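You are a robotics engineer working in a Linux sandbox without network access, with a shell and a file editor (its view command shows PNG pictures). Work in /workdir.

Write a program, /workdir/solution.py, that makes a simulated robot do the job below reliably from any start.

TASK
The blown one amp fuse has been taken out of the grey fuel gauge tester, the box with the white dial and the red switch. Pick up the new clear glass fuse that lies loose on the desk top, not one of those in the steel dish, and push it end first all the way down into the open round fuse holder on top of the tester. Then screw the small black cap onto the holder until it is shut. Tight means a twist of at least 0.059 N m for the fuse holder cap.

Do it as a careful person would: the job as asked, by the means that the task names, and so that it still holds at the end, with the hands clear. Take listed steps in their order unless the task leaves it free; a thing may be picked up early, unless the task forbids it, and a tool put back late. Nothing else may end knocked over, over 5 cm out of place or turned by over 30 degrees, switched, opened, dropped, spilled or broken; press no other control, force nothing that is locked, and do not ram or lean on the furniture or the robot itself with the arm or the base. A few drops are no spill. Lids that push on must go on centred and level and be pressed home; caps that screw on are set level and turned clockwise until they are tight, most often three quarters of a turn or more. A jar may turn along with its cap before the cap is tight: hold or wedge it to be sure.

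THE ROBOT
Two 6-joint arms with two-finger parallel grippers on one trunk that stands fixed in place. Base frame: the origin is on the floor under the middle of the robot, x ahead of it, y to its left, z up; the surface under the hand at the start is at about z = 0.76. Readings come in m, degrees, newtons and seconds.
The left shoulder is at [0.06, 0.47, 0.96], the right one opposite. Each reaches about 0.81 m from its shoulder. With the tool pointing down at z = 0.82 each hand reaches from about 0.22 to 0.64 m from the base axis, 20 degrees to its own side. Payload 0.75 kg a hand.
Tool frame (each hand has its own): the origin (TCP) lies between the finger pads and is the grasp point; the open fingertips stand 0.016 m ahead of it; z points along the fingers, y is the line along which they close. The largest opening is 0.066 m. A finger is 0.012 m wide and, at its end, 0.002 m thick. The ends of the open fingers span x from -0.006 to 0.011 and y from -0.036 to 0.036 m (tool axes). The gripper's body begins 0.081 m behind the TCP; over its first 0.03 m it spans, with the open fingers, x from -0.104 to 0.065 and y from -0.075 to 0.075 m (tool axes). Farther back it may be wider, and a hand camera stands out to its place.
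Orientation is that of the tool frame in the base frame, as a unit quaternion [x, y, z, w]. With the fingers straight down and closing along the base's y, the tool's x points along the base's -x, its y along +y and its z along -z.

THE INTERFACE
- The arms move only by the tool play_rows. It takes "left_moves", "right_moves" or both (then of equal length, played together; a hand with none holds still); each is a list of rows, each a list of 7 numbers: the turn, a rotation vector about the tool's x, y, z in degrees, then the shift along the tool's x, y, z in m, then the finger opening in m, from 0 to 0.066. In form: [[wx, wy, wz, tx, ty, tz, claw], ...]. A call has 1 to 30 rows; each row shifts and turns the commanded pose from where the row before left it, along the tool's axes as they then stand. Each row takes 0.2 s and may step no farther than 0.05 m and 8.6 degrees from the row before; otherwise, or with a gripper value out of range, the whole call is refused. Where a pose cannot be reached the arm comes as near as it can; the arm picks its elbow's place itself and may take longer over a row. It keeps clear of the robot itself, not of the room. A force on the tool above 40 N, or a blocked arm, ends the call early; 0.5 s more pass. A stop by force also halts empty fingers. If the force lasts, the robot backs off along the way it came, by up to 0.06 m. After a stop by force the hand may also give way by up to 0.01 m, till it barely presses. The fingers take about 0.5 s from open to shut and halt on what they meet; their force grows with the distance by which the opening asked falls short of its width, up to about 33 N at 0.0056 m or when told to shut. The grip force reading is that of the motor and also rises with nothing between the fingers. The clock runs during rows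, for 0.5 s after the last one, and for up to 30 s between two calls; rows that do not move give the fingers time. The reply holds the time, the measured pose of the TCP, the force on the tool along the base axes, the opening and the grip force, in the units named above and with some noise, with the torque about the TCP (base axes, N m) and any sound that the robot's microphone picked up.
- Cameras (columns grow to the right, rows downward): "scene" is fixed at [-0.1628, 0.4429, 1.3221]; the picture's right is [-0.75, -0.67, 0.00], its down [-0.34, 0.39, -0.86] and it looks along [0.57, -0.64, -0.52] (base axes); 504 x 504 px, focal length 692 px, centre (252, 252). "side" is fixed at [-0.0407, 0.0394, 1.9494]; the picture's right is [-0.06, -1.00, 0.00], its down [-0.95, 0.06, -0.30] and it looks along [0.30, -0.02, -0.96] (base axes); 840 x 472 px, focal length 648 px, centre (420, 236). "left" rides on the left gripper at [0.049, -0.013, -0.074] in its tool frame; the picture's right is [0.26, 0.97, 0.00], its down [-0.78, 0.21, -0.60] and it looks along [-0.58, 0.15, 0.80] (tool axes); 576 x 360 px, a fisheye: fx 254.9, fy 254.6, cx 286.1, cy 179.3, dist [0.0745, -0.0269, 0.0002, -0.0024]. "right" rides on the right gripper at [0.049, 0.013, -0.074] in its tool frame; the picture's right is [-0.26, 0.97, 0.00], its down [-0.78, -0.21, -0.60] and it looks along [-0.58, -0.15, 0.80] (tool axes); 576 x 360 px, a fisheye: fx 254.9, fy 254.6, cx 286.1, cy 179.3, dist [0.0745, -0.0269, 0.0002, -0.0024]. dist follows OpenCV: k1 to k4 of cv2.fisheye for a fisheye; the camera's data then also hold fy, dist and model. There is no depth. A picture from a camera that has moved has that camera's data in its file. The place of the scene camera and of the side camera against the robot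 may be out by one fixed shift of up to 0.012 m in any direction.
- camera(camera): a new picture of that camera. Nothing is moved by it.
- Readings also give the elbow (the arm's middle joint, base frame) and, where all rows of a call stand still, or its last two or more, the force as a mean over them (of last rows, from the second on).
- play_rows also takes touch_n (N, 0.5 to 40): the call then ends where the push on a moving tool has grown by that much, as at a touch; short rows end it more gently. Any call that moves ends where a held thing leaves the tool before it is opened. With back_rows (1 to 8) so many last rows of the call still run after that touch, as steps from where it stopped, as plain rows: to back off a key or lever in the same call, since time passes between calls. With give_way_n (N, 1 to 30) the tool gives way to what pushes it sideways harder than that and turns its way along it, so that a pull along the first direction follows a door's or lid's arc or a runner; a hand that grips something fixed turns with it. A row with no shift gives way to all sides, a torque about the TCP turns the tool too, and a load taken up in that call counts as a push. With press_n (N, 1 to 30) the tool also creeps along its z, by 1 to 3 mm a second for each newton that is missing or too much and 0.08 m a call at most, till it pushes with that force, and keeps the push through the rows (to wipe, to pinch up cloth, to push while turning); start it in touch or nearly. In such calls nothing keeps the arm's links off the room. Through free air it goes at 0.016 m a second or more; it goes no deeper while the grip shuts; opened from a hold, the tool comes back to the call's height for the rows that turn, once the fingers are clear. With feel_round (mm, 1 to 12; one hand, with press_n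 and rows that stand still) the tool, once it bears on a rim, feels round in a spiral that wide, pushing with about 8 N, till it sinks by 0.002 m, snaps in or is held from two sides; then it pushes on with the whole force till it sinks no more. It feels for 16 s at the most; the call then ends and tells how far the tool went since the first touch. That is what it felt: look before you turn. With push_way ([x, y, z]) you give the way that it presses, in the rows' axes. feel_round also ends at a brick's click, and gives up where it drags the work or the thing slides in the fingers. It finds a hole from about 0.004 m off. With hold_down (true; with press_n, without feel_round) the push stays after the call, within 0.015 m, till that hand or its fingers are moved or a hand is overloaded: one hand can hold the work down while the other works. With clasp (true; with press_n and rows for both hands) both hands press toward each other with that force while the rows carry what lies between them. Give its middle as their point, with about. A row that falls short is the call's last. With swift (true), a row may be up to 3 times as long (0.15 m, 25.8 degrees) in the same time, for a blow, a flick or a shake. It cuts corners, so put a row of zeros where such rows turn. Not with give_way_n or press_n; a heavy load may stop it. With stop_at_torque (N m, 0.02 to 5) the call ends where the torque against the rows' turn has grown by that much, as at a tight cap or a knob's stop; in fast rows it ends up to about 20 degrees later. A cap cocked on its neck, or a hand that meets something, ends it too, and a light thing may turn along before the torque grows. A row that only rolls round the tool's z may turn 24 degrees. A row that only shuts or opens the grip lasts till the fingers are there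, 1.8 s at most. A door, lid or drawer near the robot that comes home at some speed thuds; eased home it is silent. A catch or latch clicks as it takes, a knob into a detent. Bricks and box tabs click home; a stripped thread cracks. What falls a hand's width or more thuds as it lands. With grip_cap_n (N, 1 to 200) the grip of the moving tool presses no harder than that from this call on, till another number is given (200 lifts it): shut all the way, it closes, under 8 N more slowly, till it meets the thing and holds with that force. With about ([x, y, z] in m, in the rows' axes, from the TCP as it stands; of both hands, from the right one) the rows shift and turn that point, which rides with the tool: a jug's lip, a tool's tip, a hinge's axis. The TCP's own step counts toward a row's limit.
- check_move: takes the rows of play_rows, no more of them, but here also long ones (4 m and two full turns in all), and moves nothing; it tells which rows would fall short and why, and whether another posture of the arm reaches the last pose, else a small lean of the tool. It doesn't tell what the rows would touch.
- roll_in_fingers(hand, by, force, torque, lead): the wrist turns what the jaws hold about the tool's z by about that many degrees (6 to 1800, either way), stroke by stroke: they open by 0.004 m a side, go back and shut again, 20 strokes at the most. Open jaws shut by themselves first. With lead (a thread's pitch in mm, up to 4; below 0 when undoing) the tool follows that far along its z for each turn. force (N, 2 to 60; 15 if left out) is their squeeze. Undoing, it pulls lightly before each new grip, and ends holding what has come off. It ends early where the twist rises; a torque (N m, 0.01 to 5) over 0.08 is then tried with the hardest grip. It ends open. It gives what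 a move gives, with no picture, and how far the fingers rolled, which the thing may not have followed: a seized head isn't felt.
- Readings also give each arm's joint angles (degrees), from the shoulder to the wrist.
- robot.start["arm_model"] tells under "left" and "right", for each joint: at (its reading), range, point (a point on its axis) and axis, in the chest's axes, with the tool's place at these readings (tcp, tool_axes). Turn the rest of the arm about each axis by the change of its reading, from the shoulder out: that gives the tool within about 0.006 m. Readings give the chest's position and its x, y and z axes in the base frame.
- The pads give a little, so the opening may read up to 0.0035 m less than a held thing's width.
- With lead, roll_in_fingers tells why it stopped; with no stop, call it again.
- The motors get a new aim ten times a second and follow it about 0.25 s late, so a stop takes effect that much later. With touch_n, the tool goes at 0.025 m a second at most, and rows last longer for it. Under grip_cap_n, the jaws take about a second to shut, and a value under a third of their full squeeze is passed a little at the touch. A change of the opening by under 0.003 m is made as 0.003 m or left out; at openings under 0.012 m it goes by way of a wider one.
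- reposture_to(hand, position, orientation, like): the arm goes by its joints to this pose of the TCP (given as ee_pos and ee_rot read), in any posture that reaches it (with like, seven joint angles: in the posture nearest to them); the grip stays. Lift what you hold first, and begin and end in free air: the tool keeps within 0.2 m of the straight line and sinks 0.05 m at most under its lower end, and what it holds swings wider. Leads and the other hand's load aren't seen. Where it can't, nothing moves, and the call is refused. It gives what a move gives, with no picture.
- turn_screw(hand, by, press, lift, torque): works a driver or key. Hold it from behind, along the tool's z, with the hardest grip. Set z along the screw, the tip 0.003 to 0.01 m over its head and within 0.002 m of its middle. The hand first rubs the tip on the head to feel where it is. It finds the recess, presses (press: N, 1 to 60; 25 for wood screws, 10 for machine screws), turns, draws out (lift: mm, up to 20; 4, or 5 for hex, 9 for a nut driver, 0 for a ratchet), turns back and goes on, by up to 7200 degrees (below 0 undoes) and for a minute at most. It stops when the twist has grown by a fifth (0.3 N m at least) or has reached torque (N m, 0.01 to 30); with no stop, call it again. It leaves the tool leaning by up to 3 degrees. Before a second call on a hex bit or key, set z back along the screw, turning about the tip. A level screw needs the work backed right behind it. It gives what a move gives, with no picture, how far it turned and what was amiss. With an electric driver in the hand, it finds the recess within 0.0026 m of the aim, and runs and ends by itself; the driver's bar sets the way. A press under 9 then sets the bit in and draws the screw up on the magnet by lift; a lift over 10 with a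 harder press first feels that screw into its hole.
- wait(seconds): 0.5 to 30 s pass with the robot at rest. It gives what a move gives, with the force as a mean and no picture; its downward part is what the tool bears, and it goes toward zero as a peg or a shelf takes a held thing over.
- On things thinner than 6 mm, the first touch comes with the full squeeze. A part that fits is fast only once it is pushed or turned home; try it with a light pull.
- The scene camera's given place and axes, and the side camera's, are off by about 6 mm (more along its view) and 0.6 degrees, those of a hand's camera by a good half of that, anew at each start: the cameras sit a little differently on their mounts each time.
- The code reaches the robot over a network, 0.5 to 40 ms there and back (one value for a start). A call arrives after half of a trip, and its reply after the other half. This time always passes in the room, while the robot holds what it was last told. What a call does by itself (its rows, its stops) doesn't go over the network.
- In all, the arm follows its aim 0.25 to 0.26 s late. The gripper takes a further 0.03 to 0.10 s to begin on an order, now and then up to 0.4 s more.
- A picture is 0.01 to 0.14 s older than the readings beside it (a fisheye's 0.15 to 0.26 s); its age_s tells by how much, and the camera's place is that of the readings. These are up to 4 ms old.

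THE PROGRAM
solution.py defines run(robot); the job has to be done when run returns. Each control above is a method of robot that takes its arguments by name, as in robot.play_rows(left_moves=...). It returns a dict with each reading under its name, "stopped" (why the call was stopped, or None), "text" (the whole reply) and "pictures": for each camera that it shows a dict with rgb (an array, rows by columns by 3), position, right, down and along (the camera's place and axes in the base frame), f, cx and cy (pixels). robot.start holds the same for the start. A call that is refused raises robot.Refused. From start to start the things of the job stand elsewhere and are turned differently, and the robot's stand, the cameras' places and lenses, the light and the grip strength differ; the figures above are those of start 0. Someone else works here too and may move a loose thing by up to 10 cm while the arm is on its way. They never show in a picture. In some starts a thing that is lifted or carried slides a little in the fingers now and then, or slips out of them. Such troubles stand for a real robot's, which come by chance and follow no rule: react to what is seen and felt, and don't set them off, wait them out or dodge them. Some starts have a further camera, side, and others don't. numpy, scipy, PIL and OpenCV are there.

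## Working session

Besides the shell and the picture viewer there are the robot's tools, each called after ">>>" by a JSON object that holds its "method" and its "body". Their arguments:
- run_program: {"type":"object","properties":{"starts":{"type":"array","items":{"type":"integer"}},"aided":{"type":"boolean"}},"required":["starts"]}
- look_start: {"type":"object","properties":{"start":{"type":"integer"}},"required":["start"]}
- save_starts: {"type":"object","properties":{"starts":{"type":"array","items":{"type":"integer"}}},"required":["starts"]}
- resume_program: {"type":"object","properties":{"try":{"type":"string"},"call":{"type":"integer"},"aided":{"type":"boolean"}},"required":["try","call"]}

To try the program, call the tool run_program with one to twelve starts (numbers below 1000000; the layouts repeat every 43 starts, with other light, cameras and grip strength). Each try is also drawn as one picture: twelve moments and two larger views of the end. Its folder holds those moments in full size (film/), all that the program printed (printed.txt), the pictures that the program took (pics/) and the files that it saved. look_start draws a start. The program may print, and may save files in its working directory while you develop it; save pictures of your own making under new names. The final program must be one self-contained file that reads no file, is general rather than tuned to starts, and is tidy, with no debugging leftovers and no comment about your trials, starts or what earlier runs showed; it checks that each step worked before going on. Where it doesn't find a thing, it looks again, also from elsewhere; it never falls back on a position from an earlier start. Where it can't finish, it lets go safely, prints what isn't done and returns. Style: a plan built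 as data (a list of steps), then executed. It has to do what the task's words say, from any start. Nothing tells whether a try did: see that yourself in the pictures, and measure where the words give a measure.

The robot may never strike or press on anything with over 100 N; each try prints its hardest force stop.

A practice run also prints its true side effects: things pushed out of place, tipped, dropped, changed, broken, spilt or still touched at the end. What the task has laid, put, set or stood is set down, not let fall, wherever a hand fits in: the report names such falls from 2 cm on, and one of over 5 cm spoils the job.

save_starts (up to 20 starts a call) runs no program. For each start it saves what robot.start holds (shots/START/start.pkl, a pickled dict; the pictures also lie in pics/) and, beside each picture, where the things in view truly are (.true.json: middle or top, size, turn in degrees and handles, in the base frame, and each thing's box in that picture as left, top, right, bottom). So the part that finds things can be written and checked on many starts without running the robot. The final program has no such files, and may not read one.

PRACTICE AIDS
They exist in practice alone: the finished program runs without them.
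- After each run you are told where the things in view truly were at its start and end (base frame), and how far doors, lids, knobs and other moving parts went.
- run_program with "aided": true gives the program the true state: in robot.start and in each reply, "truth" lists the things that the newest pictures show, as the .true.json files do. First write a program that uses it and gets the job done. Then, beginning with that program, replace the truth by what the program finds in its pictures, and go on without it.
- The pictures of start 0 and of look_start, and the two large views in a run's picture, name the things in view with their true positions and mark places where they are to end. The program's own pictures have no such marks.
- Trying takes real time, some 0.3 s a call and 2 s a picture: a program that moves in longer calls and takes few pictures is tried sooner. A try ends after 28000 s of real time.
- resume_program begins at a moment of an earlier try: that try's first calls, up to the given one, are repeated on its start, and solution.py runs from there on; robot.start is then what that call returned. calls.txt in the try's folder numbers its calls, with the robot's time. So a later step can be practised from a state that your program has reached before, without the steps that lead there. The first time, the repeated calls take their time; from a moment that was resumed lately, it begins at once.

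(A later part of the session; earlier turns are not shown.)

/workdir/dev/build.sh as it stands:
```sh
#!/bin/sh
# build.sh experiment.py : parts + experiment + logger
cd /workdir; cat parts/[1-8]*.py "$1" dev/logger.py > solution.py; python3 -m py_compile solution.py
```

>>> {"method": "run_program", "body": {"starts": [43,51,54,69], "aided": true}}

```text
start 43: the program ran to its end; ended at 507 s after 388 calls; force stops 0; side effects: none; picture: runs/032_start43/film.png
truly, at the start (base frame, m): one amp fuse middle [0.37, -0.06, 0.763], turned -90.0 degrees; tester fuse holder top [0.288, 0.033, 0.794], turned -102.0 degrees; fuel gauge tester middle [0.327, 0.078, 0.795], turned -102.0 degrees; fuel gauge needle middle [0.327, 0.127, 0.812], turned to -0.0 degrees (shut 0.0, open 100.0); tester switch middle [0.297, 0.073, 0.814], turned to -10.0 degrees (shut -10.0, open 10.0); tester battery middle [0.378, 0.113, 0.796], turned -102.0 degrees; fuse holder cap middle [0.44, -0.08, 0.77], turned -90.0 degrees; test probe middle [0.514, 0.262, 0.768], turned 108.0 degrees; test probe middle [0.539, 0.253, 0.768], turned 104.0 degrees; smoked five amp fuse middle [0.61, -0.088, 0.767], turned -90.0 degrees; five amp fuse middle [0.61, -0.064, 0.767], turned -85.0 degrees; fifteen amp fuse middle [0.614, -0.076, 0.767], turned -95.0 degrees; fuse dish middle [0.61, -0.065, 0.77], turned -90.0 degrees; smoked one amp fuse middle [0.635, -0.07, 0.767], turned 0.0 degrees; red lead plug middle [0.628, 0.27, 0.797], turned -70.0 degrees
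truly, at the end (base frame, m): one amp fuse middle [0.27, -0.105, 0.763], turned -13.0 degrees; tester fuse holder top [0.291, 0.012, 0.794], turned -97.0 degrees; fuel gauge tester middle [0.325, 0.06, 0.795], turned -97.0 degrees; tester switch middle [0.296, 0.052, 0.814], turned to -10.0 degrees (shut -10.0, open 10.0); fuse holder cap middle [0.44, -0.08, 0.77], turned -90.0 degrees; fuel gauge needle middle [0.32, 0.109, 0.812], turned to 0.0 degrees (shut 0.0, open 100.0); tester battery middle [0.373, 0.099, 0.796], turned -97.0 degrees; smoked five amp fuse middle [0.61, -0.088, 0.767], turned -90.0 degrees; five amp fuse middle [0.61, -0.064, 0.767], turned -85.0 degrees; fuse dish middle [0.61, -0.065, 0.77], turned -90.0 degrees; fifteen amp fuse middle [0.614, -0.076, 0.767], turned -95.0 degrees; smoked one amp fuse middle [0.635, -0.07, 0.767], turned 0.0 degrees; soldering iron middle [0.721, -0.23, 0.8], turned 0.0 degrees; soldering iron power key middle [0.692, -0.23, 0.809], slid to -0.0 (shut 0.0, open 0.001)
truly, parts that move: fuel gauge needle turns from 0 (shut) to 100 (open) degrees: -0 at the start, -0 to -0 on the way, 0 at the end; tester switch turns from -10 (shut) to 10 (open) degrees: -10 at the start, -10 to -10 on the way, -10 at the end; monitor power key slides from 0 (shut) to 1 (open) mm: -0 at the start, -0 to -0 on the way, -0 at the end; soldering iron power key slides from 0 (shut) to 1 (open) mm: -0 at the start, -0 to -0 on the way, -0 at the end; multimeter dial turns from 0 (shut) to 135 (open) degrees: 0 at the start, 0 to 0 on the way, 0 at the end; keyboard tray slides from 0 (shut) to 280 (open) mm: 0 at the start, 0 to 0 on the way, 0 at the end
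MOVE fuse [ 0.053 -0.083  0.   ]
route fuse [ 0.4267 -0.1497  0.7632] 0.59 right -1 45 None
not under the hand
route fuse [ 0.3733 -0.0662  0.7632] 1.05 right 269 0 [ 0.2735 -0.1098  0.7632]
route fuse [ 0.2771 -0.1017  0.7632] 0.76 left 256 45 None
trouble, trying to put the fuse into the holder: the fingers missed the fuse
route fuse [ 0.2772 -0.102   0.7632] 0.8 left 257 45 None
trouble, trying to put the fuse into the holder: the fingers missed the fuse
route fuse [ 0.2767 -0.1019  0.7632] 0.79 left 256 45 None
trouble, trying to put the fuse into the holder: the fingers missed the fuse
route fuse [ 0.2769 -0.1015  0.7632] 0.74 left 257 45 None
trouble, trying to put the fuse into the holder: the fingers missed the fuse
route fuse [ 0.2771 -0.1019  0.7632] 0.8 left 257 45 None
trouble, trying to put the fuse into the holder: the fingers missed the fuse
route fuse [ 0.2772 -0.1017  0.7632] 0.76 left 257 45 None
trouble, trying to put the fuse into the holder: the fingers missed the fuse
route fuse [ 0.2769 -0.1019  0.7632] 0.8 left 256 45 None
trouble, trying to put the fuse into the holder: the fingers missed the fuse
route fuse [ 0.277  -0.1018  0.7632] 0.8 left 257 45 None
trouble, trying to put the fuse into the holder: the fingers missed the fuse
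not done: put the fuse into the holder
not done: push the fuse all the way down
not done: see how the fuse stands
not done: put the cap over the fuse
not done: set the cap on the holder
not done: screw the cap tight
not done: draw the hands back

start 51: the program ran to its end; ended at 1941 s after 1098 calls; force stops 0; side effects: none; picture: runs/032_start51/film.png
truly, at the start (base frame, m): one amp fuse middle [0.37, -0.06, 0.763], turned -90.0 degrees; tester fuse holder top [0.35, 0.022, 0.794], turned -111.0 degrees; fuel gauge tester middle [0.395, 0.06, 0.795], turned -111.0 degrees; tester switch middle [0.364, 0.06, 0.814], turned to -10.0 degrees (shut -10.0, open 10.0); fuel gauge needle middle [0.401, 0.109, 0.812], turned to -0.0 degrees (shut 0.0, open 100.0); fuse holder cap middle [0.44, -0.08, 0.77], turned -90.0 degrees; tester battery middle [0.45, 0.087, 0.796], turned -111.0 degrees; test probe middle [0.514, 0.262, 0.768], turned 108.0 degrees; test probe middle [0.54, 0.253, 0.768], turned 104.0 degrees; smoked five amp fuse middle [0.61, -0.088, 0.767], turned -90.0 degrees; fuse dish middle [0.61, -0.065, 0.77], turned -90.0 degrees; fifteen amp fuse middle [0.614, -0.076, 0.767], turned -95.0 degrees; black lead plug middle [0.61, 0.302, 0.797], turned -70.0 degrees; red lead plug middle [0.628, 0.27, 0.797], turned -70.0 degrees
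truly, at the end (base frame, m): one amp fuse middle [0.318, -0.06, 0.763], turned 61.0 degrees; tester fuse holder top [0.35, 0.022, 0.794], turned -111.0 degrees; fuel gauge tester middle [0.395, 0.06, 0.795], turned -111.0 degrees; tester switch middle [0.364, 0.06, 0.814], turned to -10.0 degrees (shut -10.0, open 10.0); fuel gauge needle middle [0.401, 0.109, 0.812], turned to -0.0 degrees (shut 0.0, open 100.0); fuse holder cap middle [0.44, -0.08, 0.77], turned -90.0 degrees; tester battery middle [0.45, 0.087, 0.796], turned -111.0 degrees; five amp fuse middle [0.61, -0.064, 0.767], turned -85.0 degrees; fuse dish middle [0.61, -0.065, 0.77], turned -90.0 degrees; smoked five amp fuse middle [0.61, -0.088, 0.767], turned -90.0 degrees; fifteen amp fuse middle [0.614, -0.076, 0.767], turned -95.0 degrees; smoked one amp fuse middle [0.635, -0.07, 0.767], turned 0.0 degrees; test probe middle [0.514, 0.262, 0.768], turned 108.0 degrees; test probe middle [0.54, 0.253, 0.768], turned 104.0 degrees; black lead plug middle [0.61, 0.302, 0.797], turned -70.0 degrees
truly, parts that move: tester switch turns from -10 (shut) to 10 (open) degrees: -10 at the start, -10 to -10 on the way, -10 at the end; fuel gauge needle turns from 0 (shut) to 100 (open) degrees: -0 at the start, -0 to -0 on the way, -0 at the end; multimeter dial turns from 0 (shut) to 135 (open) degrees: 0 at the start, 0 to 0 on the way, 0 at the end; soldering iron power key slides from 0 (shut) to 1 (open) mm: -0 at the start, -0 to -0 on the way, -0 at the end
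 [ 0.3335 -0.0765  0.7632]
route fuse [ 0.3286 -0.0684  0.7632] 0.81 left 331 45 None
route fuse [ 0.3169 -0.0595  0.7632] 0.99 right 331 0 [ 0.3339 -0.0767  0.7632]
route fuse [ 0.329  -0.0687  0.7632] 0.8 left 331 45 None
route fuse [ 0.3169 -0.0594  0.7632] 0.99 right 331 0 [ 0.3335 -0.0764  0.7632]
route fuse [ 0.3286 -0.0686  0.7632] 0.8 left 331 45 None
trouble, trying to put the fuse into the holder: the fuse cannot be reached
route fuse [ 0.3171 -0.0594  0.7632] 0.99 right 331 0 [ 0.3337 -0.0767  0.7632]
route fuse [ 0.3287 -0.0685  0.7632] 0.8 left 331 45 None
route fuse [ 0.3166 -0.0594  0.7632] 0.99 right 331 0 [ 0.3338 -0.0766  0.7632]
route fuse [ 0.329  -0.0682  0.7632] 0.8 left 331 45 None
route fuse [ 0.317  -0.0596  0.7632] 0.99 right 331 0 [ 0.3337 -0.0765  0.7632]
route fuse [ 0.3286 -0.0683  0.7632] 0.81 left 331 45 None
route fuse [ 0.3169 -0.0596  0.7632] 0.99 right 331 0 [ 0.3337 -0.0766  0.7632]
route fuse [ 0.3287 -0.0683  0.7632] 0.81 left 331 45 None
route fuse [ 0.3166 -0.0598  0.7632] 0.99 right 331 0 [ 0.3337 -0.0767  0.7632]
route fuse [ 0.329  -0.0685  0.7632] 0.8 left 331 45 None
route fuse [ 0.317  -0.0598  0.7632] 0.99 right 331 0 [ 0.3338 -0.0766  0.7632]
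route fuse [ 0.329  -0.0686  0.7632] 0.8 left 331 45 None
trouble, trying to put the fuse into the holder: the fuse cannot be reached
route fuse [ 0.317  -0.0597  0.7632] 0.99 right 331 0 [ 0.3337 -0.0768  0.7632]
route fuse [ 0.3288 -0.0684  0.7632] 0.81 left 331 45 None
route fuse [ 0.3169 -0.0593  0.7632] 0.99 right 331 0 [ 0.3336 -0.0765  0.7632]
route fuse [ 0.3286 -0.0684  0.7632] 0.81 left 330 45 None
route fuse [ 0.3173 -0.0596  0.7632] 0.99 right 331 0 [ 0.3337 -0.0766  0.7632]
route fuse [ 0.3287 -0.0684  0.7632] 0.81 left 331 45 None
route fuse [ 0.3171 -0.0596  0.7632] 0.99 right 331 0 [ 0.3336 -0.0768  0.7632]
route fuse [ 0.3288 -0.0685  0.7632] 0.81 left 331 45 None
route fuse [ 0.3167 -0.0594  0.7632] 0.99 right 331 0 [ 0.3337 -0.0767  0.7632]
route fuse [ 0.3286 -0.0685  0.7632] 0.79 left 330 45 None
route fuse [ 0.317  -0.0597  0.7632] 0.99 right 331 0 [ 0.3337 -0.0767  0.7632]
route fuse [ 0.3289 -0.0684  0.7632] 0.81 left 331 45 None
trouble, trying to put the fuse into the holder: the fuse cannot be reached
not done: put the fuse into the holder
not done: push the fuse all the way down
not done: see how the fuse stands
not done: put the cap over the fuse
not done: set the cap on the holder
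not done: screw the cap tight
not done: draw the hands back

start 54: the program ran to its end; ended at 600 s after 542 calls; force stops 0; side effects: none; picture: runs/032_start54/film.png
truly, at the start (base frame, m): one amp fuse middle [0.37, -0.11, 0.763], turned -90.0 degrees; tester fuse holder top [0.342, 0.052, 0.794], turned 92.0 degrees; fuel gauge tester middle [0.315, 0.0, 0.795], turned 92.0 degrees; tester switch middle [0.343, 0.012, 0.814], turned to -10.0 degrees (shut -10.0, open 10.0); fuel gauge needle middle [0.327, -0.048, 0.812], turned to -0.0 degrees (shut 0.0, open 100.0); tester battery middle [0.273, -0.047, 0.796], turned 92.0 degrees; fuse holder cap middle [0.44, -0.13, 0.77], turned -90.0 degrees; test probe middle [0.514, 0.212, 0.768], turned 108.0 degrees; test probe middle [0.539, 0.203, 0.768], turned 104.0 degrees; red lead plug middle [0.628, 0.22, 0.797], turned -70.0 degrees; black lead plug middle [0.61, 0.252, 0.797], turned -70.0 degrees; five amp fuse middle [0.61, -0.114, 0.767], turned -85.0 degrees; fuse dish middle [0.61, -0.115, 0.77], turned -90.0 degrees; fifteen amp fuse middle [0.614, -0.126, 0.767], turned -95.0 degrees; smoked five amp fuse middle [0.61, -0.138, 0.767], turned -90.0 degrees; smoked one amp fuse middle [0.635, -0.12, 0.767], turned 0.0 degrees
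truly, at the end (base frame, m): tester fuse holder top [0.344, 0.05, 0.794], turned 90.0 degrees; fuel gauge tester middle [0.315, -0.002, 0.795], turned 90.0 degrees; fuse holder cap middle [0.344, 0.05, 0.821], turned 73.0 degrees; fuel gauge needle middle [0.327, -0.05, 0.812], turned to 0.0 degrees (shut 0.0, open 100.0); tester battery middle [0.273, -0.047, 0.796], turned 90.0 degrees; test probe middle [0.514, 0.212, 0.768], turned 108.0 degrees; tester switch middle [0.344, 0.01, 0.814], turned to -10.0 degrees (shut -10.0, open 10.0)
truly, parts that move: tester switch turns from -10 (shut) to 10 (open) degrees: -10 at the start, -10 to -10 on the way, -10 at the end; fuel gauge needle turns from 0 (shut) to 100 (open) degrees: -0 at the start, -0 to -0 on the way, 0 at the end; monitor power key slides from 0 (shut) to 1 (open) mm: -0 at the start, -0 to -0 on the way, -0 at the end; soldering iron power key slides from 0 (shut) to 1 (open) mm: -0 at the start, -0 to -0 on the way, -0 at the end
MOVE fuse [ 0.003 -0.082  0.   ]
route fuse [ 0.3671 -0.1859  0.7632] 1.05 right 270 0 [ 0.3599 -0.181   0.7632]
not under the hand
route fuse [ 0.3642 -0.1042  0.7632] 1.05 right 271 0 [ 0.3599 -0.121   0.7632]
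route fuse [ 0.3594 -0.1223  0.7632] 0.95 right 133 45 None
held 0.7 [-1.  -0.1 21.6]
MOVE tester [-0.08   0.048  0.   ] 15
not tracked
trouble, trying to put the fuse into the holder: the tester has been moved
landed [0. 0. 0.] [-0.3  1.3  0.5]
landed [ 0.  -0.5  0. ] [-0.1  0.8  0.4]
landed [ 0.2 -0.8  0. ] [ 0.6 -0.2 -5.7]
fuse top 0.96 [-0.6 -1. ]
press [23.9 16.2] 10 20.8
fuse top 0.99 [ 0.9 -2.4]
MOVE cap [-0.061 -0.063  0.   ]
route cap [ 0.3738 -0.1862  0.77  ] 0.93 right 180 15 None
not under the hand
route cap [ 0.4337 -0.1232  0.77  ] 0.94 right 60 15 None
held 0.7 [ 4.   0.1 13.3]
landed [0. 0. 0.] [ 0.3 -0.8 -7.5]
press [8.5 1.7] 8 11.7
twists 40 0.04 [0.03 0.14 0.1  0.18 0.15 0.18 0.35] [ 1.2 -2.1 10.5]

start 69: the program ran to its end; ended at 766 s after 771 calls; force stops 0; side effects: none; picture: runs/032_start69/film.png
truly, at the start (base frame, m): one amp fuse middle [0.339, 0.255, 0.763], turned -45.0 degrees; tester fuse holder top [0.33, 0.314, 0.794], turned 45.0 degrees; fuel gauge tester middle [0.273, 0.298, 0.795], turned 45.0 degrees; tester switch middle [0.301, 0.286, 0.814], turned to -10.0 degrees (shut -10.0, open 10.0); fuse holder cap middle [0.403, 0.29, 0.77], turned -45.0 degrees; fuel gauge needle middle [0.247, 0.257, 0.812], turned to -0.0 degrees (shut 0.0, open 100.0); tester battery middle [0.211, 0.297, 0.796], turned 45.0 degrees; five amp fuse middle [0.512, 0.422, 0.767], turned -40.0 degrees; fuse dish middle [0.512, 0.421, 0.77], turned -45.0 degrees; fifteen amp fuse middle [0.523, 0.416, 0.767], turned -50.0 degrees; smoked five amp fuse middle [0.529, 0.405, 0.767], turned -45.0 degrees; smoked one amp fuse middle [0.534, 0.435, 0.767], turned 45.0 degrees; monitor power key middle [0.585, 0.533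, 0.842], slid to -0.0 (shut 0.0, open 0.001); test probe middle [0.238, 0.596, 0.768], turned 149.0 degrees; test probe middle [0.213, 0.584, 0.768], turned 153.0 degrees; red lead plug middle [0.288, 0.671, 0.797], turned -25.0 degrees
truly, at the end (base frame, m): one amp fuse middle [0.331, 0.315, 0.81], turned -96.0 degrees; tester fuse holder top [0.331, 0.315, 0.794], turned 45.0 degrees; fuel gauge tester middle [0.274, 0.299, 0.795], turned 45.0 degrees; fuse holder cap middle [0.331, 0.315, 0.821], turned 150.0 degrees; tester switch middle [0.302, 0.286, 0.814], turned to -10.0 degrees (shut -10.0, open 10.0); fuel gauge needle middle [0.248, 0.257, 0.812], turned to 0.0 degrees (shut 0.0, open 100.0); tester battery middle [0.212, 0.297, 0.796], turned 45.0 degrees; test probe middle [0.213, 0.584, 0.768], turned 153.0 degrees; test probe middle [0.238, 0.596, 0.768], turned 149.0 degrees; red lead plug middle [0.288, 0.671, 0.797], turned -25.0 degrees; five amp fuse middle [0.512, 0.422, 0.767], turned -40.0 degrees; fuse dish middle [0.512, 0.421, 0.77], turned -45.0 degrees; black lead plug middle [0.253, 0.68, 0.797], turned -25.0 degrees; fifteen amp fuse middle [0.523, 0.416, 0.767], turned -50.0 degrees; smoked five amp fuse middle [0.529, 0.405, 0.767], turned -45.0 degrees; smoked one amp fuse middle [0.534, 0.435, 0.767], turned 45.0 degrees
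truly, parts that move: tester switch turns from -10 (shut) to 10 (open) degrees: -10 at the start, -10 to -10 on the way, -10 at the end; fuel gauge needle turns from 0 (shut) to 100 (open) degrees: -0 at the start, -0 to -0 on the way, 0 at the end; monitor power key slides from 0 (shut) to 1 (open) mm: -0 at the start, -0 to -0 on the way, -0 at the end; monitor screen turns from -4 (shut) to 14 (open) degrees: 0 at the start, 0 to 0 on the way, 0 at the end; multimeter dial turns from 0 (shut) to 135 (open) degrees: 0 at the start, 0 to 0 on the way, 0 at the end; soldering iron power key slides from 0 (shut) to 1 (open) mm: -0 at the start, -0 to -0 on the way, -0 at the end
MOVE fuse [ 0.051 -0.069  0.   ]
route fuse [0.3805 0.1778 0.7632] 0.96 left 43 45 None
not under the hand
route fuse [0.3298 0.247  0.7632] 0.92 left 313 0 [0.337  0.2215 0.7632]
route fuse [0.3392 0.22   0.7632] 0.99 left 74 45 None
held 0.71 [ 0.1  0.4 21.9]
MOVE tester [-0.083 -0.048  0.   ] -7
not tracked
trouble, trying to put the fuse into the holder: the tester has been moved
landed [0. 0. 0.] [ 0.9 -1.   0.3]
landed [-0.2  0.2  0. ] [ 1.3 -0.8  0.6]
landed [-0.2  0.2  0. ] [-1.   0.4  0.4]
landed [0.2 0.2 0. ] [-0.5  0.5  0.6]
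landed [0.5 0.2 0. ] [1.1 0.2 0.1]
landed [-0.5 -0.8  0. ] [ 0.7 -1.2  0.1]
landed [-0.8 -0.8  0. ] [-1.1 -0.1  0.1]
landed [-1.8  1.5  0. ] [-3.   2.8  0.2]
trouble, trying to put the fuse into the holder: the fuse does not go in
route fuse [0.3404 0.2192 0.7632] 0.99 left 74 45 None
held 0.77 [ 0.4  0.  22.4]
landed [0. 0. 0.] [ 1.6 -0.3 -0.3]
landed [-0.2  0.   0. ] [ 0.6 -0.1 -7.5]
fuse top 0.98 [ 0.5 -0.4]
press [16.7 16.8] 3 27.8
fuse top 0.99 [ 1.5 -1.2]
MOVE cap [0.075 0.023 0.   ]
route cap [0.4694 0.3044 0.77  ] 0.9 left 30 15 None
not under the hand
route cap [0.3937 0.2813 0.77  ] 0.9 left 90 15 None
held 0.76 [ 3.9 -0.1 13.1]
MOVE tester [0.062 0.063 0.   ] 6
not tracked
trouble, trying to put the cap over the fuse: the tester has been moved
press [14.5 14.5] 1 14.1
landed [0. 0. 0.] [ 1.6 -1.4 -1.5]
fuse top 0.89 [ 1.2 -1.6]
landed [0. 0. 0.] [-0.   0.5 -7.1]
press [8.9 1.9] 6 17.2
twists 38 0.14 [0.2  0.2  0.2  0.24 0.25 0.25 0.38] [ 0.6 -0.6  9.2]
```

```bash
cd /workdir && dev/build.sh /dev/null && wc -l solution.py parts/* && ls && ls runs 2>/dev/null | tail -20
```

```text
  1493 solution.py
   176 parts/10_geometry.py
    99 parts/20_views.py
   117 parts/30_panel.py
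   139 parts/40_finders.py
   240 parts/50_arm.py
   219 parts/60_bench.py
   117 parts/70_planner.py
   357 parts/80_job.py
  2957 total
__pycache__
dev
parts
pics
runs
shots
solution.py
start0
tools_truth.py
view
026_start71
026_start72
027_start44
027_start46
027_start48
027_start50
028_start45
028_start47
029_start46
029_start50
029_start53
029_start59
030_start26
031_start45
031_start50
031_start66
032_start43
032_start51
032_start54
032_start69
```

```bash
cd /workdir && cat parts/70_planner.py parts/80_job.py
```

```text
# ---------------------------------------------------------------- which arm, and which way round

Choice = namedtuple("Choice", "merit arm yaw lean width")
YAWS = np.arange(0, 360, 15) * DEG
GAP = 7 * MM  # between a thing and each open finger
PADS = np.array([3.9, 0, 13]) * MM
CAP_MIDDLE = CAP_SEAT + CAP_HEIGHT / 2


def best_of(choices):
    return max(choices, key=lambda choice: choice.merit)


def grip_point(thing, lean):
    """A thing's middle in the tool frame. The fuse is thin, so the fingertips go right down to the desk."""
    if thing.name == "cap":
        return PADS
    return FINGER[0] + np.array([5 * MM + 6.4 * MM * lean, 0, FUSE_RADIUS]) @ tool_axes(0, lean)


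class Planner:
    """Rates poses of the hands: merit 1 is a comfortable posture with room to spare, under 0 is out of the question."""

    def __init__(self, bench):
        self.bench = bench

    def merit(self, arm, point, goal, axes, width, beside=None):
        position = goal - axes @ point
        low, high = arm.posture(position, axes), arm.posture(position + 0.05 * UP, axes)
        merit = min(arm.ease(low), arm.ease(high), 25 * DEG) / (25 * DEG)
        if merit <= 0:
            return -1.0
        skin = hand_skin(position, axes, width + 2 * GAP)
        room = self.bench.distance(skin) - MM
        if beside is not None:
            room = min(room, np.linalg.norm(skin - beside, axis=-1).min() - 0.02)
        camera = position + axes @ arm.mount[0]
        unknown = camera[2] < DESK_Z + 0.07 and flat(camera) > flat(goal) and self.bench.room_at(camera) < 0.03
        return min(merit, room / (5 * MM)) - 0.1 * abs(low[3]) - 0.4 * unknown + 0.05 * (arm is self.bench.working)

    def at_holder(self, arm, point, height, lean, width):
        """The best yaw for bringing a point of the tool to a height over the holder."""
        goal = self.bench.holder + height * UP
        return best_of(Choice(self.merit(arm, point, goal, tool_axes(yaw, lean), width), arm, yaw, lean, width) for yaw in YAWS)

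    def upright(self):
        """The arm that comes down best on the holder, leaning no more than its reach demands."""
        choices = [self.at_holder(arm, PADS, CAP_MIDDLE, lean, 2 * CAP_RADIUS)
                   for arm, lean in product(self.bench.arms, np.arange(0, 25, 6) * DEG)]
        return best_of(choice._replace(merit=choice.merit - 2.5 * choice.lean) for choice in choices)

    def fitting(self, arm, thing, point, lean):
        """How to bring a thing that is held at a point to the holder, with the tool at a lean."""
        height = CAP_MIDDLE if thing is self.bench.cap else FUSE_LENGTH / 2 - 7 * MM
        return self.at_holder(arm, point, height, lean, 2 * thing.radius)

    def on_desk(self, arm, thing, middle, yaw, lean, width):
        other = self.bench.cap.middle if thing is self.bench.fuse else None
        merit = self.merit(arm, grip_point(thing, lean), middle, tool_axes(yaw, lean), width, other)
        return Choice(merit - 0.4 * abs(lean), arm, yaw, lean, width)

    def grasps(self, arm, thing, middle, axis, leans, endwise=False):
        """Ways to take a thing by its sides, or a lying one by its ends."""
        yaws = YAWS[::2] if standing(axis) else bearing(axis) + np.array([0, np.pi]) + endwise * np.pi / 2
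        width = thing.length if endwise else 2 * thing.radius
        return [self.on_desk(arm, thing, middle, yaw, lean * DEG, width) for yaw, lean in product(yaws, leans)]

    def delivery(self, thing, middle, axis, fittings):
        """The best grasp with which an arm also gets a thing to the holder; fittings keeps what has been rated.

        A lying thing is taken with the hand leaning one way, and stood on end by leaning it the other way.
        """
        choices = []
        leans, tipping = ((0, 15, 30), 0) if standing(axis) else ((45,), np.pi / 2)
        for arm in self.bench.arms:
            for grasp in self.grasps(arm, thing, middle, axis, leans):
                key = arm, grasp.lean - tipping
                if key not in fittings:
                    fittings[key] = self.fitting(arm, thing, grip_point(thing, grasp.lean), key[1]).merit
                backward = thing is self.bench.cap and axis @ tool_axes(grasp.yaw, grasp.lean)[:, 2] < 0
                choices.append(grasp._replace(merit=min(grasp.merit + 0.2 * tipping, fittings[key]) - 2 * backward))
        return best_of(choices)

    def layby(self, thing, grasp, tipping, fittings):
        """The nearest bare spot where a held thing can be put down for a good delivery: merit, place and tool axes."""
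        spots = self.bench.desk[::5, ::5][self.bench.room[::5, ::5] > 0.035]
        best, held = (-1.0, None, None), thing.axis @ tool_axes(grasp.yaw, grasp.lean)
        for spot in sorted(spots, key=lambda spot: flat(spot - thing.middle))[:250]:
            middle = at_height(spot, DESK_Z + thing.radius if tipping else thing.middle[2])
            puts = [self.on_desk(grasp.arm, thing, middle, yaw, grasp.lean + tipping, grasp.width) for yaw in YAWS]
            for put in [best_of(puts)] if standing(thing.axis) and not tipping else puts:
                if put.merit > best[0]:
                    axes = tool_axes(put.yaw, put.lean)
                    merit = min(put.merit + 0.15, self.delivery(thing, middle, at_rest(axes @ held), fittings).merit)
                    best = max(best, (merit - 0.5 * flat(spot - thing.middle), middle, axes), key=lambda option: option[0])
            if best[0] > 1 - 0.5 * flat(spot - thing.middle) - 0.15:
                break
        return best

    def route(self, thing):
        """A grasp, and where to put the thing down on the way if no arm can bring it to the holder at one go.

        A cap that stands on its head is put down on its side.
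        """
        fittings = {}
        direct = self.delivery(thing, thing.middle, thing.axis, fittings)
        if direct.merit < 0.65:
            inverted = thing.axis[2] > 0.7
            ways = [((-30,) if inverted else (0, 15, 30, 45), False)] + [((0, 15), True)] * (not standing(thing.axis))
            grasp = best_of(grasp for arm, way in product(self.bench.arms, ways)
                            for grasp in self.grasps(arm, thing, thing.middle, thing.axis, *way))
            merit, *layby = self.layby(thing, grasp, inverted * 80 * DEG, fittings)
            if min(merit, grasp.merit + 0.15) > max(direct.merit + 0.15, 0):
                return grasp, layby
        return direct, None


# ---------------------------------------------------------------- the job

class Hold:
    """A thing in a hand: its middle and axis in the tool frame, and its width between the fingers."""

    def __init__(self, arm, thing, middle, axis, width):
        self.arm, self.thing, self.middle, self.axis, self.width = arm, thing, middle, axis, width
        self.entered, self.slid = False, 0.0

    def foot(self):
        return self.middle + self.axis * self.thing.length / 2

    def lean(self):
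        """Of the tool, for the thing to hang plumb."""
        return np.arctan2(self.axis[0], self.axis[2])

    def firm(self):
        return abs(self.arm.opening + 1.3 * MM - self.width) < 2 * MM

    def match(self, view, way, reach):
        """Contrast and shift along a way of the thing in a picture: the fuse by its end face, the cap also by its outline."""
        thing, (position, axes) = self.thing, self.arm.pose()
        ways, axis = np.array([way, [0, 1, 0]]), axes @ self.axis

        def score(offset):
            middle = position + axes @ (self.middle + offset @ ways)
            face = cylinder(middle - axis * thing.length / 2, axis, thing.face, 0)
            body = cylinder(middle + 0.6 * MM * axis, axis, thing.radius, thing.length - 1.2 * MM)
            return np.mean([view.contrast(face), view.evenness(face)] + [view.contrast(body)] * (thing.name == "cap"))

        contrast, offset = settle(score, (reach, 1.5 * MM), 0.5 * MM)
        return contrast, offset @ ways

    def measure(self, view):
        """Finds how far off the middle of the fingers a thing is that still rests on the desk."""
        contrast, shift = self.match(view, np.cross([0, 1, 0], self.axis), 4.5 * MM)
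        print("held", round(contrast, 2), ((self.middle + shift) / MM).round(1))
        if contrast > 0.5:
            self.middle = self.middle + shift

    def remeasure(self, view):
        """Follows the thing's sliding in the fingers, which goes along its axis as it hangs."""
        contrast, shift = self.match(view, np.cross([0, 1, 0], self.axis), 4.5 * MM)
        if abs(shift[0]) + abs(shift[2]) > 0.8 * MM:
            contrast, shift = self.match(view, self.axis, 9 * MM)
            print("in hand", round(contrast, 2), (shift / MM).round(1))
        self.middle, self.slid = self.middle + shift, self.slid + shift @ self.axis
        if contrast < 0.45 or abs(self.slid) > 4.5 * MM or not self.firm():
            raise Setback(f"the {self.thing.name} has slipped")


class Job:
    def __init__(self, robot):
        self.bench = Bench(robot)
        self.planner = Planner(self.bench)
        self.hold = self.origin = None
        self.wary, self.fuse_top, self.twists = True, FUSE_TOP * UP, []

    def survey(self):
        bench = self.bench
        views = bench.overview()
        bench.map_desk(views)
        bench.find_tester(views)
        for thing in (bench.fuse, bench.cap):
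            bench.guess(thing, views + bench.views)

    def fetch(self, thing):
        """Ends with a thing in a hand that can bring it to the holder."""
        bench = self.bench
        thing.ruled_out.clear()
        for _ in range(12):
            if self.hold:
                return
            arm = self.planner.route(thing)[0].arm
            bench.use(arm)
            if not bench.confirm(arm, thing):
                bench.search(thing)
                continue
            if thing is bench.cap and (thing.tumbled or not standing(thing.axis)):
                bench.orient_cap(arm)
            grasp, layby = self.planner.route(thing)
            print("route", thing.name, thing.middle, round(grasp.merit, 2), grasp.arm.hand, round(grasp.yaw / DEG), round(grasp.lean / DEG), layby and layby[0])
            if grasp.arm is arm and grasp.merit > 0:
                self.pick(thing, grasp)
                if self.hold and layby:
                    self.put_down(*layby)
        if not self.hold:
            raise Setback(f"the {thing.name} cannot be reached")

    def pick(self, thing, grasp):
        """Takes a thing. If a last look does not show it under the hand, it is first measured once more."""
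        arm, axes, point = grasp.arm, tool_axes(grasp.yaw, grasp.lean), grip_point(thing, grasp.lean)
        is_fuse = thing is self.bench.fuse
        axis = -thing.axis if is_fuse and thing.axis @ heading(grasp.yaw) < 0 else thing.axis
        arm.claw = grasp.width + 2 * GAP
        arm.approach(thing.middle + 0.035 * UP - axes @ point, axes)
        self.wary = not self.wary or thing.shows_in(arm.look())
        if not self.wary:
            print("not under the hand")
            return arm.withdraw()
        arm.lower(point, thing.middle - is_fuse * 6 * MM * UP, axes, thing.middle[2] + MM)
        arm.grip(0.0)
        position, axes = arm.pose()
        middle = at_height(thing.middle, arm.where(point)[2]) if is_fuse else thing.middle
        along = axis @ axes * ([0, 1, 0] if grasp.width == thing.length else [1, 0, 1])
        hold = Hold(arm, thing, (middle - position) @ axes * [1, 0, 1], along / np.linalg.norm(along), grasp.width)
        self.hold, self.origin, arm.load = hold, (thing.middle, axes), 0.012
        if not hold.firm():
            raise Setback(f"the fingers missed the {thing.name}")
        if hold.axis[2] > 0.6:
            hold.measure(arm.look())
        arm.withdraw()

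    def let_go(self):
        arm, self.hold = self.bench.working, None
        arm.load = 0.0
        if not arm.claw:
            arm.grip(arm.opening + 2 * GAP + MM)
        arm.withdraw()

    def put_down(self, middle, axes):
        hold = self.hold
        hold.arm.approach(middle + 0.04 * UP - axes @ hold.middle, axes)
        hold.arm.lower(hold.middle, middle - 8 * MM * UP, axes, middle[2] + 2 * MM)
        hold.thing.middle = at_height(hold.arm.where(hold.middle), middle[2])
        hold.thing.axis = at_rest(axes @ hold.axis)
        self.let_go()

    def sight_fuse(self, height=FUSE_TOP):
        """Looks where the top of the fuse is, which leans loosely in the holder, and tells whether it was seen."""
        bench, self.fuse_top = self.bench, height * UP
        for view in bench.views_of(bench.working, bench.holder):
            if bench.track(view, 3, 0.05, 20):
                def score(offset):
                    face = cylinder(bench.holder + np.r_[offset, height], UP, FUSE_FACE, 0)
                    return (view.contrast(face) + view.evenness(face)) / 2

                contrast, offset = settle(score, 0.32 * height, 0.5 * MM)
                print("fuse top", round(contrast, 2), (offset / MM).round(1))
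                if contrast > 0.6:
                    self.fuse_top = np.r_[offset, height] @ about_z(bench.yaw)
                    return True
        return False

    def lookout(self, arm, position, axes):
        """A position near a given one from which the hand's camera sees enough of the panel's marks."""
        bench, corners = self.bench, np.array(list(product((1, -1), (1, -1), (0,))))
        marks = (Panel.MARKS[:, None, :3] + corners * Panel.MARKS[:, None, [3, 4, 4]]) @ about_z(bench.yaw).T + bench.holder

        def worth(step):
            joints = arm.posture(position + step, axes)
            if arm.ease(joints) < 10 * DEG:
                return -flat(step)
            return min(arm.would_see(joints, marks).all(1).sum(), 5) - flat(step) / 0.03

        return position + max((share * heading(bearing(axes[:, 1]) - np.pi / 2) for share in np.arange(-3, 6) * 0.012), key=worth)

    def hover(self, arm, point, axes, height):
        """Brings a point of the tool to a height near the holder, measures the tester from there, returns the picture."""
        bench, planned = self.bench, self.bench.holder
        for last in (False, True):
            position = self.lookout(arm, bench.holder + height * UP - axes @ point, axes)
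            if flat(position - arm.pose()[0]) < 0.07 and np.linalg.norm(turn_between(axes, arm.pose()[1])) < 5 * DEG:
                arm.glide(at_height(arm.pose()[0], position[2]), axes, 0.015)
                arm.glide(position, axes, 0.015)
            else:
                arm.approach(position, axes)
            view = arm.look()
            if bench.track(view) or last:
                return view
            print("not tracked")
            arm.withdraw()
            bench.sight_tester(arm)
            if flat(bench.holder - planned) > 0.02:
                raise Moved("the tester has been moved")

    def mate(self):
        """Lets the held thing down until its foot has entered the holder, or has gone over the fuse.

        After each touch on a rim the hand lifts, measures again and tries the likeliest place that is left.
        """
        bench, hold, arm = self.bench, self.hold, self.hold.arm
        choice, capping = self.planner.fitting(arm, hold.thing, hold.middle, hold.lean()), hold.thing is bench.cap
        if choice.merit < -0.1:
            raise Setback(f"the {arm.hand} arm cannot bring the {hold.thing.name} to the holder")
        axes = tool_axes(choice.yaw, choice.lean)
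        offsets = level_grid(0, 4 * MM, 4 * MM, 0.25 * MM)
        chances = (1 + ((offsets @ about_z(choice.yaw) / [1.2 * MM, 0.7 * MM, 1]) ** 2).sum(-1) / 4) ** -3
        for attempt in range(8):
            if capping and attempt:
                self.sight_fuse()
            opening = capping * about_z(bench.yaw) @ self.fuse_top
            hold.remeasure(self.hover(arm, hold.foot(), axes, opening[2] + 0.04))
            target = bench.holder + opening
            offset = offsets[np.unravel_index(np.argmax(blurred(chances, 2.5)), chances.shape)]
            arm.glide(target + offset + 0.035 * UP - axes @ hold.foot(), axes, 0.015)
            arm.lower(hold.foot(), target + offset - 7 * MM * UP, axes, target[2] + MM)
            if -5 * MM < arm.where(hold.foot())[2] - target[2] < -1.5 * MM:
                self.press(arm, hold.foot(), opening[2] - 2 * MM, 12, 12)
            miss = arm.where(hold.foot()) - target
            print("landed", (offset / MM).round(1), (miss / MM).round(1))
            hold.entered = miss[2] < -4 * MM
            if hold.entered:
                return
            chances *= 1 - 0.9 * np.exp(-(flat(offsets - miss) / (1.1 * MM)) ** 4)
            for _ in range(3):
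                arm.lift(0.008)
        raise Setback(f"the {hold.thing.name} does not go in")

    def insert_fuse(self):
        self.fetch(self.bench.fuse)
        self.mate()

    def come_down(self, choice, point, goal, gate):
        """Brings a point of the tool down to a goal, which is given in the tester's axes, after a look at the tester."""
        bench, arm, axes = self.bench, choice.arm, tool_axes(choice.yaw, choice.lean)
        self.hover(arm, point, axes, gate + 0.04)
        goal, gate = bench.holder + about_z(bench.yaw) @ goal, bench.holder[2] + gate
        arm.glide(at_height(goal, gate + 0.035) - axes @ point, axes, 0.015)
        arm.lower(point, goal, axes, gate)

    def press(self, arm, point, home, force, most):
        """Pushes a point down the holder's axis until it stands at its home height, and returns its height."""
        heights = []
        while len(heights) < 30:
            now = arm.where(point) - self.bench.holder
            heights.append(now[2])
            at_home = len(heights) > 2 and heights[-3] - now[2] < 0.5 * MM and now[2] < home + 2 * MM
            if arm.push > (force if at_home else most) or now[2] < home - 4 * MM:
                break
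            try:
                arm.shift(at_height(-0.25 * now * (arm.push < 12), -2 * MM))
            except Stopped:
                break
        print("press", (np.array(heights) / MM).round(1)[[0, -1]], len(heights), arm.push)
        return heights[-1]

    def push_fuse(self):
        self.let_go()
        choice = self.planner.upright()
        arm = choice.arm
        self.bench.use(arm)
        tips = np.array([3.4 + 12 * choice.lean, 0, 16]) * MM
        arm.claw = 0.0
        seen = self.sight_fuse(FUSE_TOP + 4 * MM)
        self.come_down(choice, tips, at_height(self.fuse_top, FUSE_TOP - 5 * MM), FUSE_LENGTH - 3 * MM)
        height = self.press(arm, tips, FUSE_TOP, 18, 36)
        arm.withdraw()
        if height < FUSE_TOP - 4 * MM and not seen:
            raise Undone("there is no fuse in the holder")
        if abs(height - FUSE_TOP + MM) > 3 * MM:
            raise Setback("the fuse is not all the way down")

    def seat_cap(self):
        self.fetch(self.bench.cap)
        self.mate()

    def lower_cap(self):
        if self.hold:
            self.press(self.hold.arm, self.hold.foot(), CAP_SEAT, 11, 20)
        self.let_go()

    def stroke(self, choice):
        """The yaws, clockwise, through which an arm can turn the cap without letting go."""
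        arm, middle = choice.arm, self.bench.holder + CAP_MIDDLE * UP

        def onward(step):
            yaws = []
            while len(yaws) < 66:
                axes = tool_axes(choice.yaw + step * (len(yaws) + 1), choice.lean)
                joints = arm.posture(middle - axes @ PADS, axes)
                if arm.ease(joints) < 12 * DEG:
                    break
                yaws.append(choice.yaw + step * (len(yaws) + 1))
            return yaws

        return onward(5 * DEG)[::-1] + [choice.yaw] + onward(-5 * DEG)

    def tighten_cap(self):
        bench, cap, choice = self.bench, self.bench.cap, self.planner.upright()
        arm, turned = choice.arm, 0
        bench.use(arm)
        while turned < 3 * np.pi:
            yaws = self.stroke(choice)
            arm.claw = choice.width + 2 * GAP
            self.come_down(choice._replace(yaw=yaws[0]), PADS, CAP_MIDDLE * UP, CAP_MIDDLE)
            arm.grip(0.0)
            self.hold = Hold(arm, cap, PADS, None, choice.width)
            self.hold.entered = True
            if not self.hold.firm():
                raise Undone("there is no cap on the holder")
            arm.shift(-5 * MM * UP)
            signs = 0
            for _ in yaws[1:]:
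                position, axes = arm.model.pose(arm.aim)
                spin = turn(-5 * DEG * UP @ arm.pose()[1] @ axes.T)
                arm.follow([arm.model.joints(position + axes @ PADS - spin @ axes @ PADS, spin @ axes, arm.aim, True)])
                turned += 5 * DEG
                self.twists.append(np.array(arm.reply[arm.hand + "_wrist_torque"]) @ -arm.model.pose(arm.joints)[1][:, 2])
                rise = np.array(self.twists[-4:]) - np.median(self.twists)
                if len(self.twists) > 10:
                    signs += (rise.mean() > 0.11) + 3 * (rise[-2:].mean() > 0.155)
                if signs >= 3:
                    break
            print("twists", len(self.twists), np.median(self.twists).round(2), np.round(self.twists[-7:], 2), ((arm.where(PADS) - bench.holder) / MM).round(1))
            self.let_go()
            if signs >= 3:
                return
        raise Setback("the cap does not get tight")

    def retire(self):
        self.bench.sight_tester(self.bench.working)
        self.bench.working.park()

    def recover(self, trouble):
        """Gets the working hand clear, and empty unless its grip is still good. What has entered the holder stays."""
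        hold = self.hold
        if hold:
            hold.thing.tumbled = True
        if hold and not hold.entered:
            if hold.firm():
                hold.arm.withdraw()
                return None if isinstance(trouble, Moved) else self.put_down(*self.origin)
            hold.thing.middle = at_height(hold.arm.where(hold.middle), self.origin[0][2])
        if self.bench.working:
            self.let_go()


# what is to be done, by which method, and the step to go back to where it finds the earlier work undone
PLAN = [
    ("find the tester, the fuse and the cap", Job.survey, 0),
    ("put the fuse into the holder", Job.insert_fuse, 1),
    ("push the fuse all the way down", Job.push_fuse, 1),
    ("see how the fuse stands", Job.sight_fuse, 1),
    ("put the cap over the fuse", Job.seat_cap, 3),
    ("set the cap on the holder", Job.lower_cap, 3),
    ("screw the cap tight", Job.tighten_cap, 3),
    ("draw the hands back", Job.retire, 3),
]


def run(robot):
    job, index, setbacks = Job(robot), 0, 0
    while index < len(PLAN) and setbacks < 8:
        name, step, back = PLAN[index]
        try:
            step(job)
            index += 1
        except (Setback, robot.Refused) as trouble:
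            print(f"trouble, trying to {name}: {trouble}")
            index, setbacks = back if isinstance(trouble, Undone) else index, setbacks + 1
            try:
                job.recover(trouble)
            except (Setback, robot.Refused) as trouble:
                print(f"trouble, getting clear: {trouble}")
    for name, *_ in PLAN[index:]:
        print(f"not done: {name}")
```

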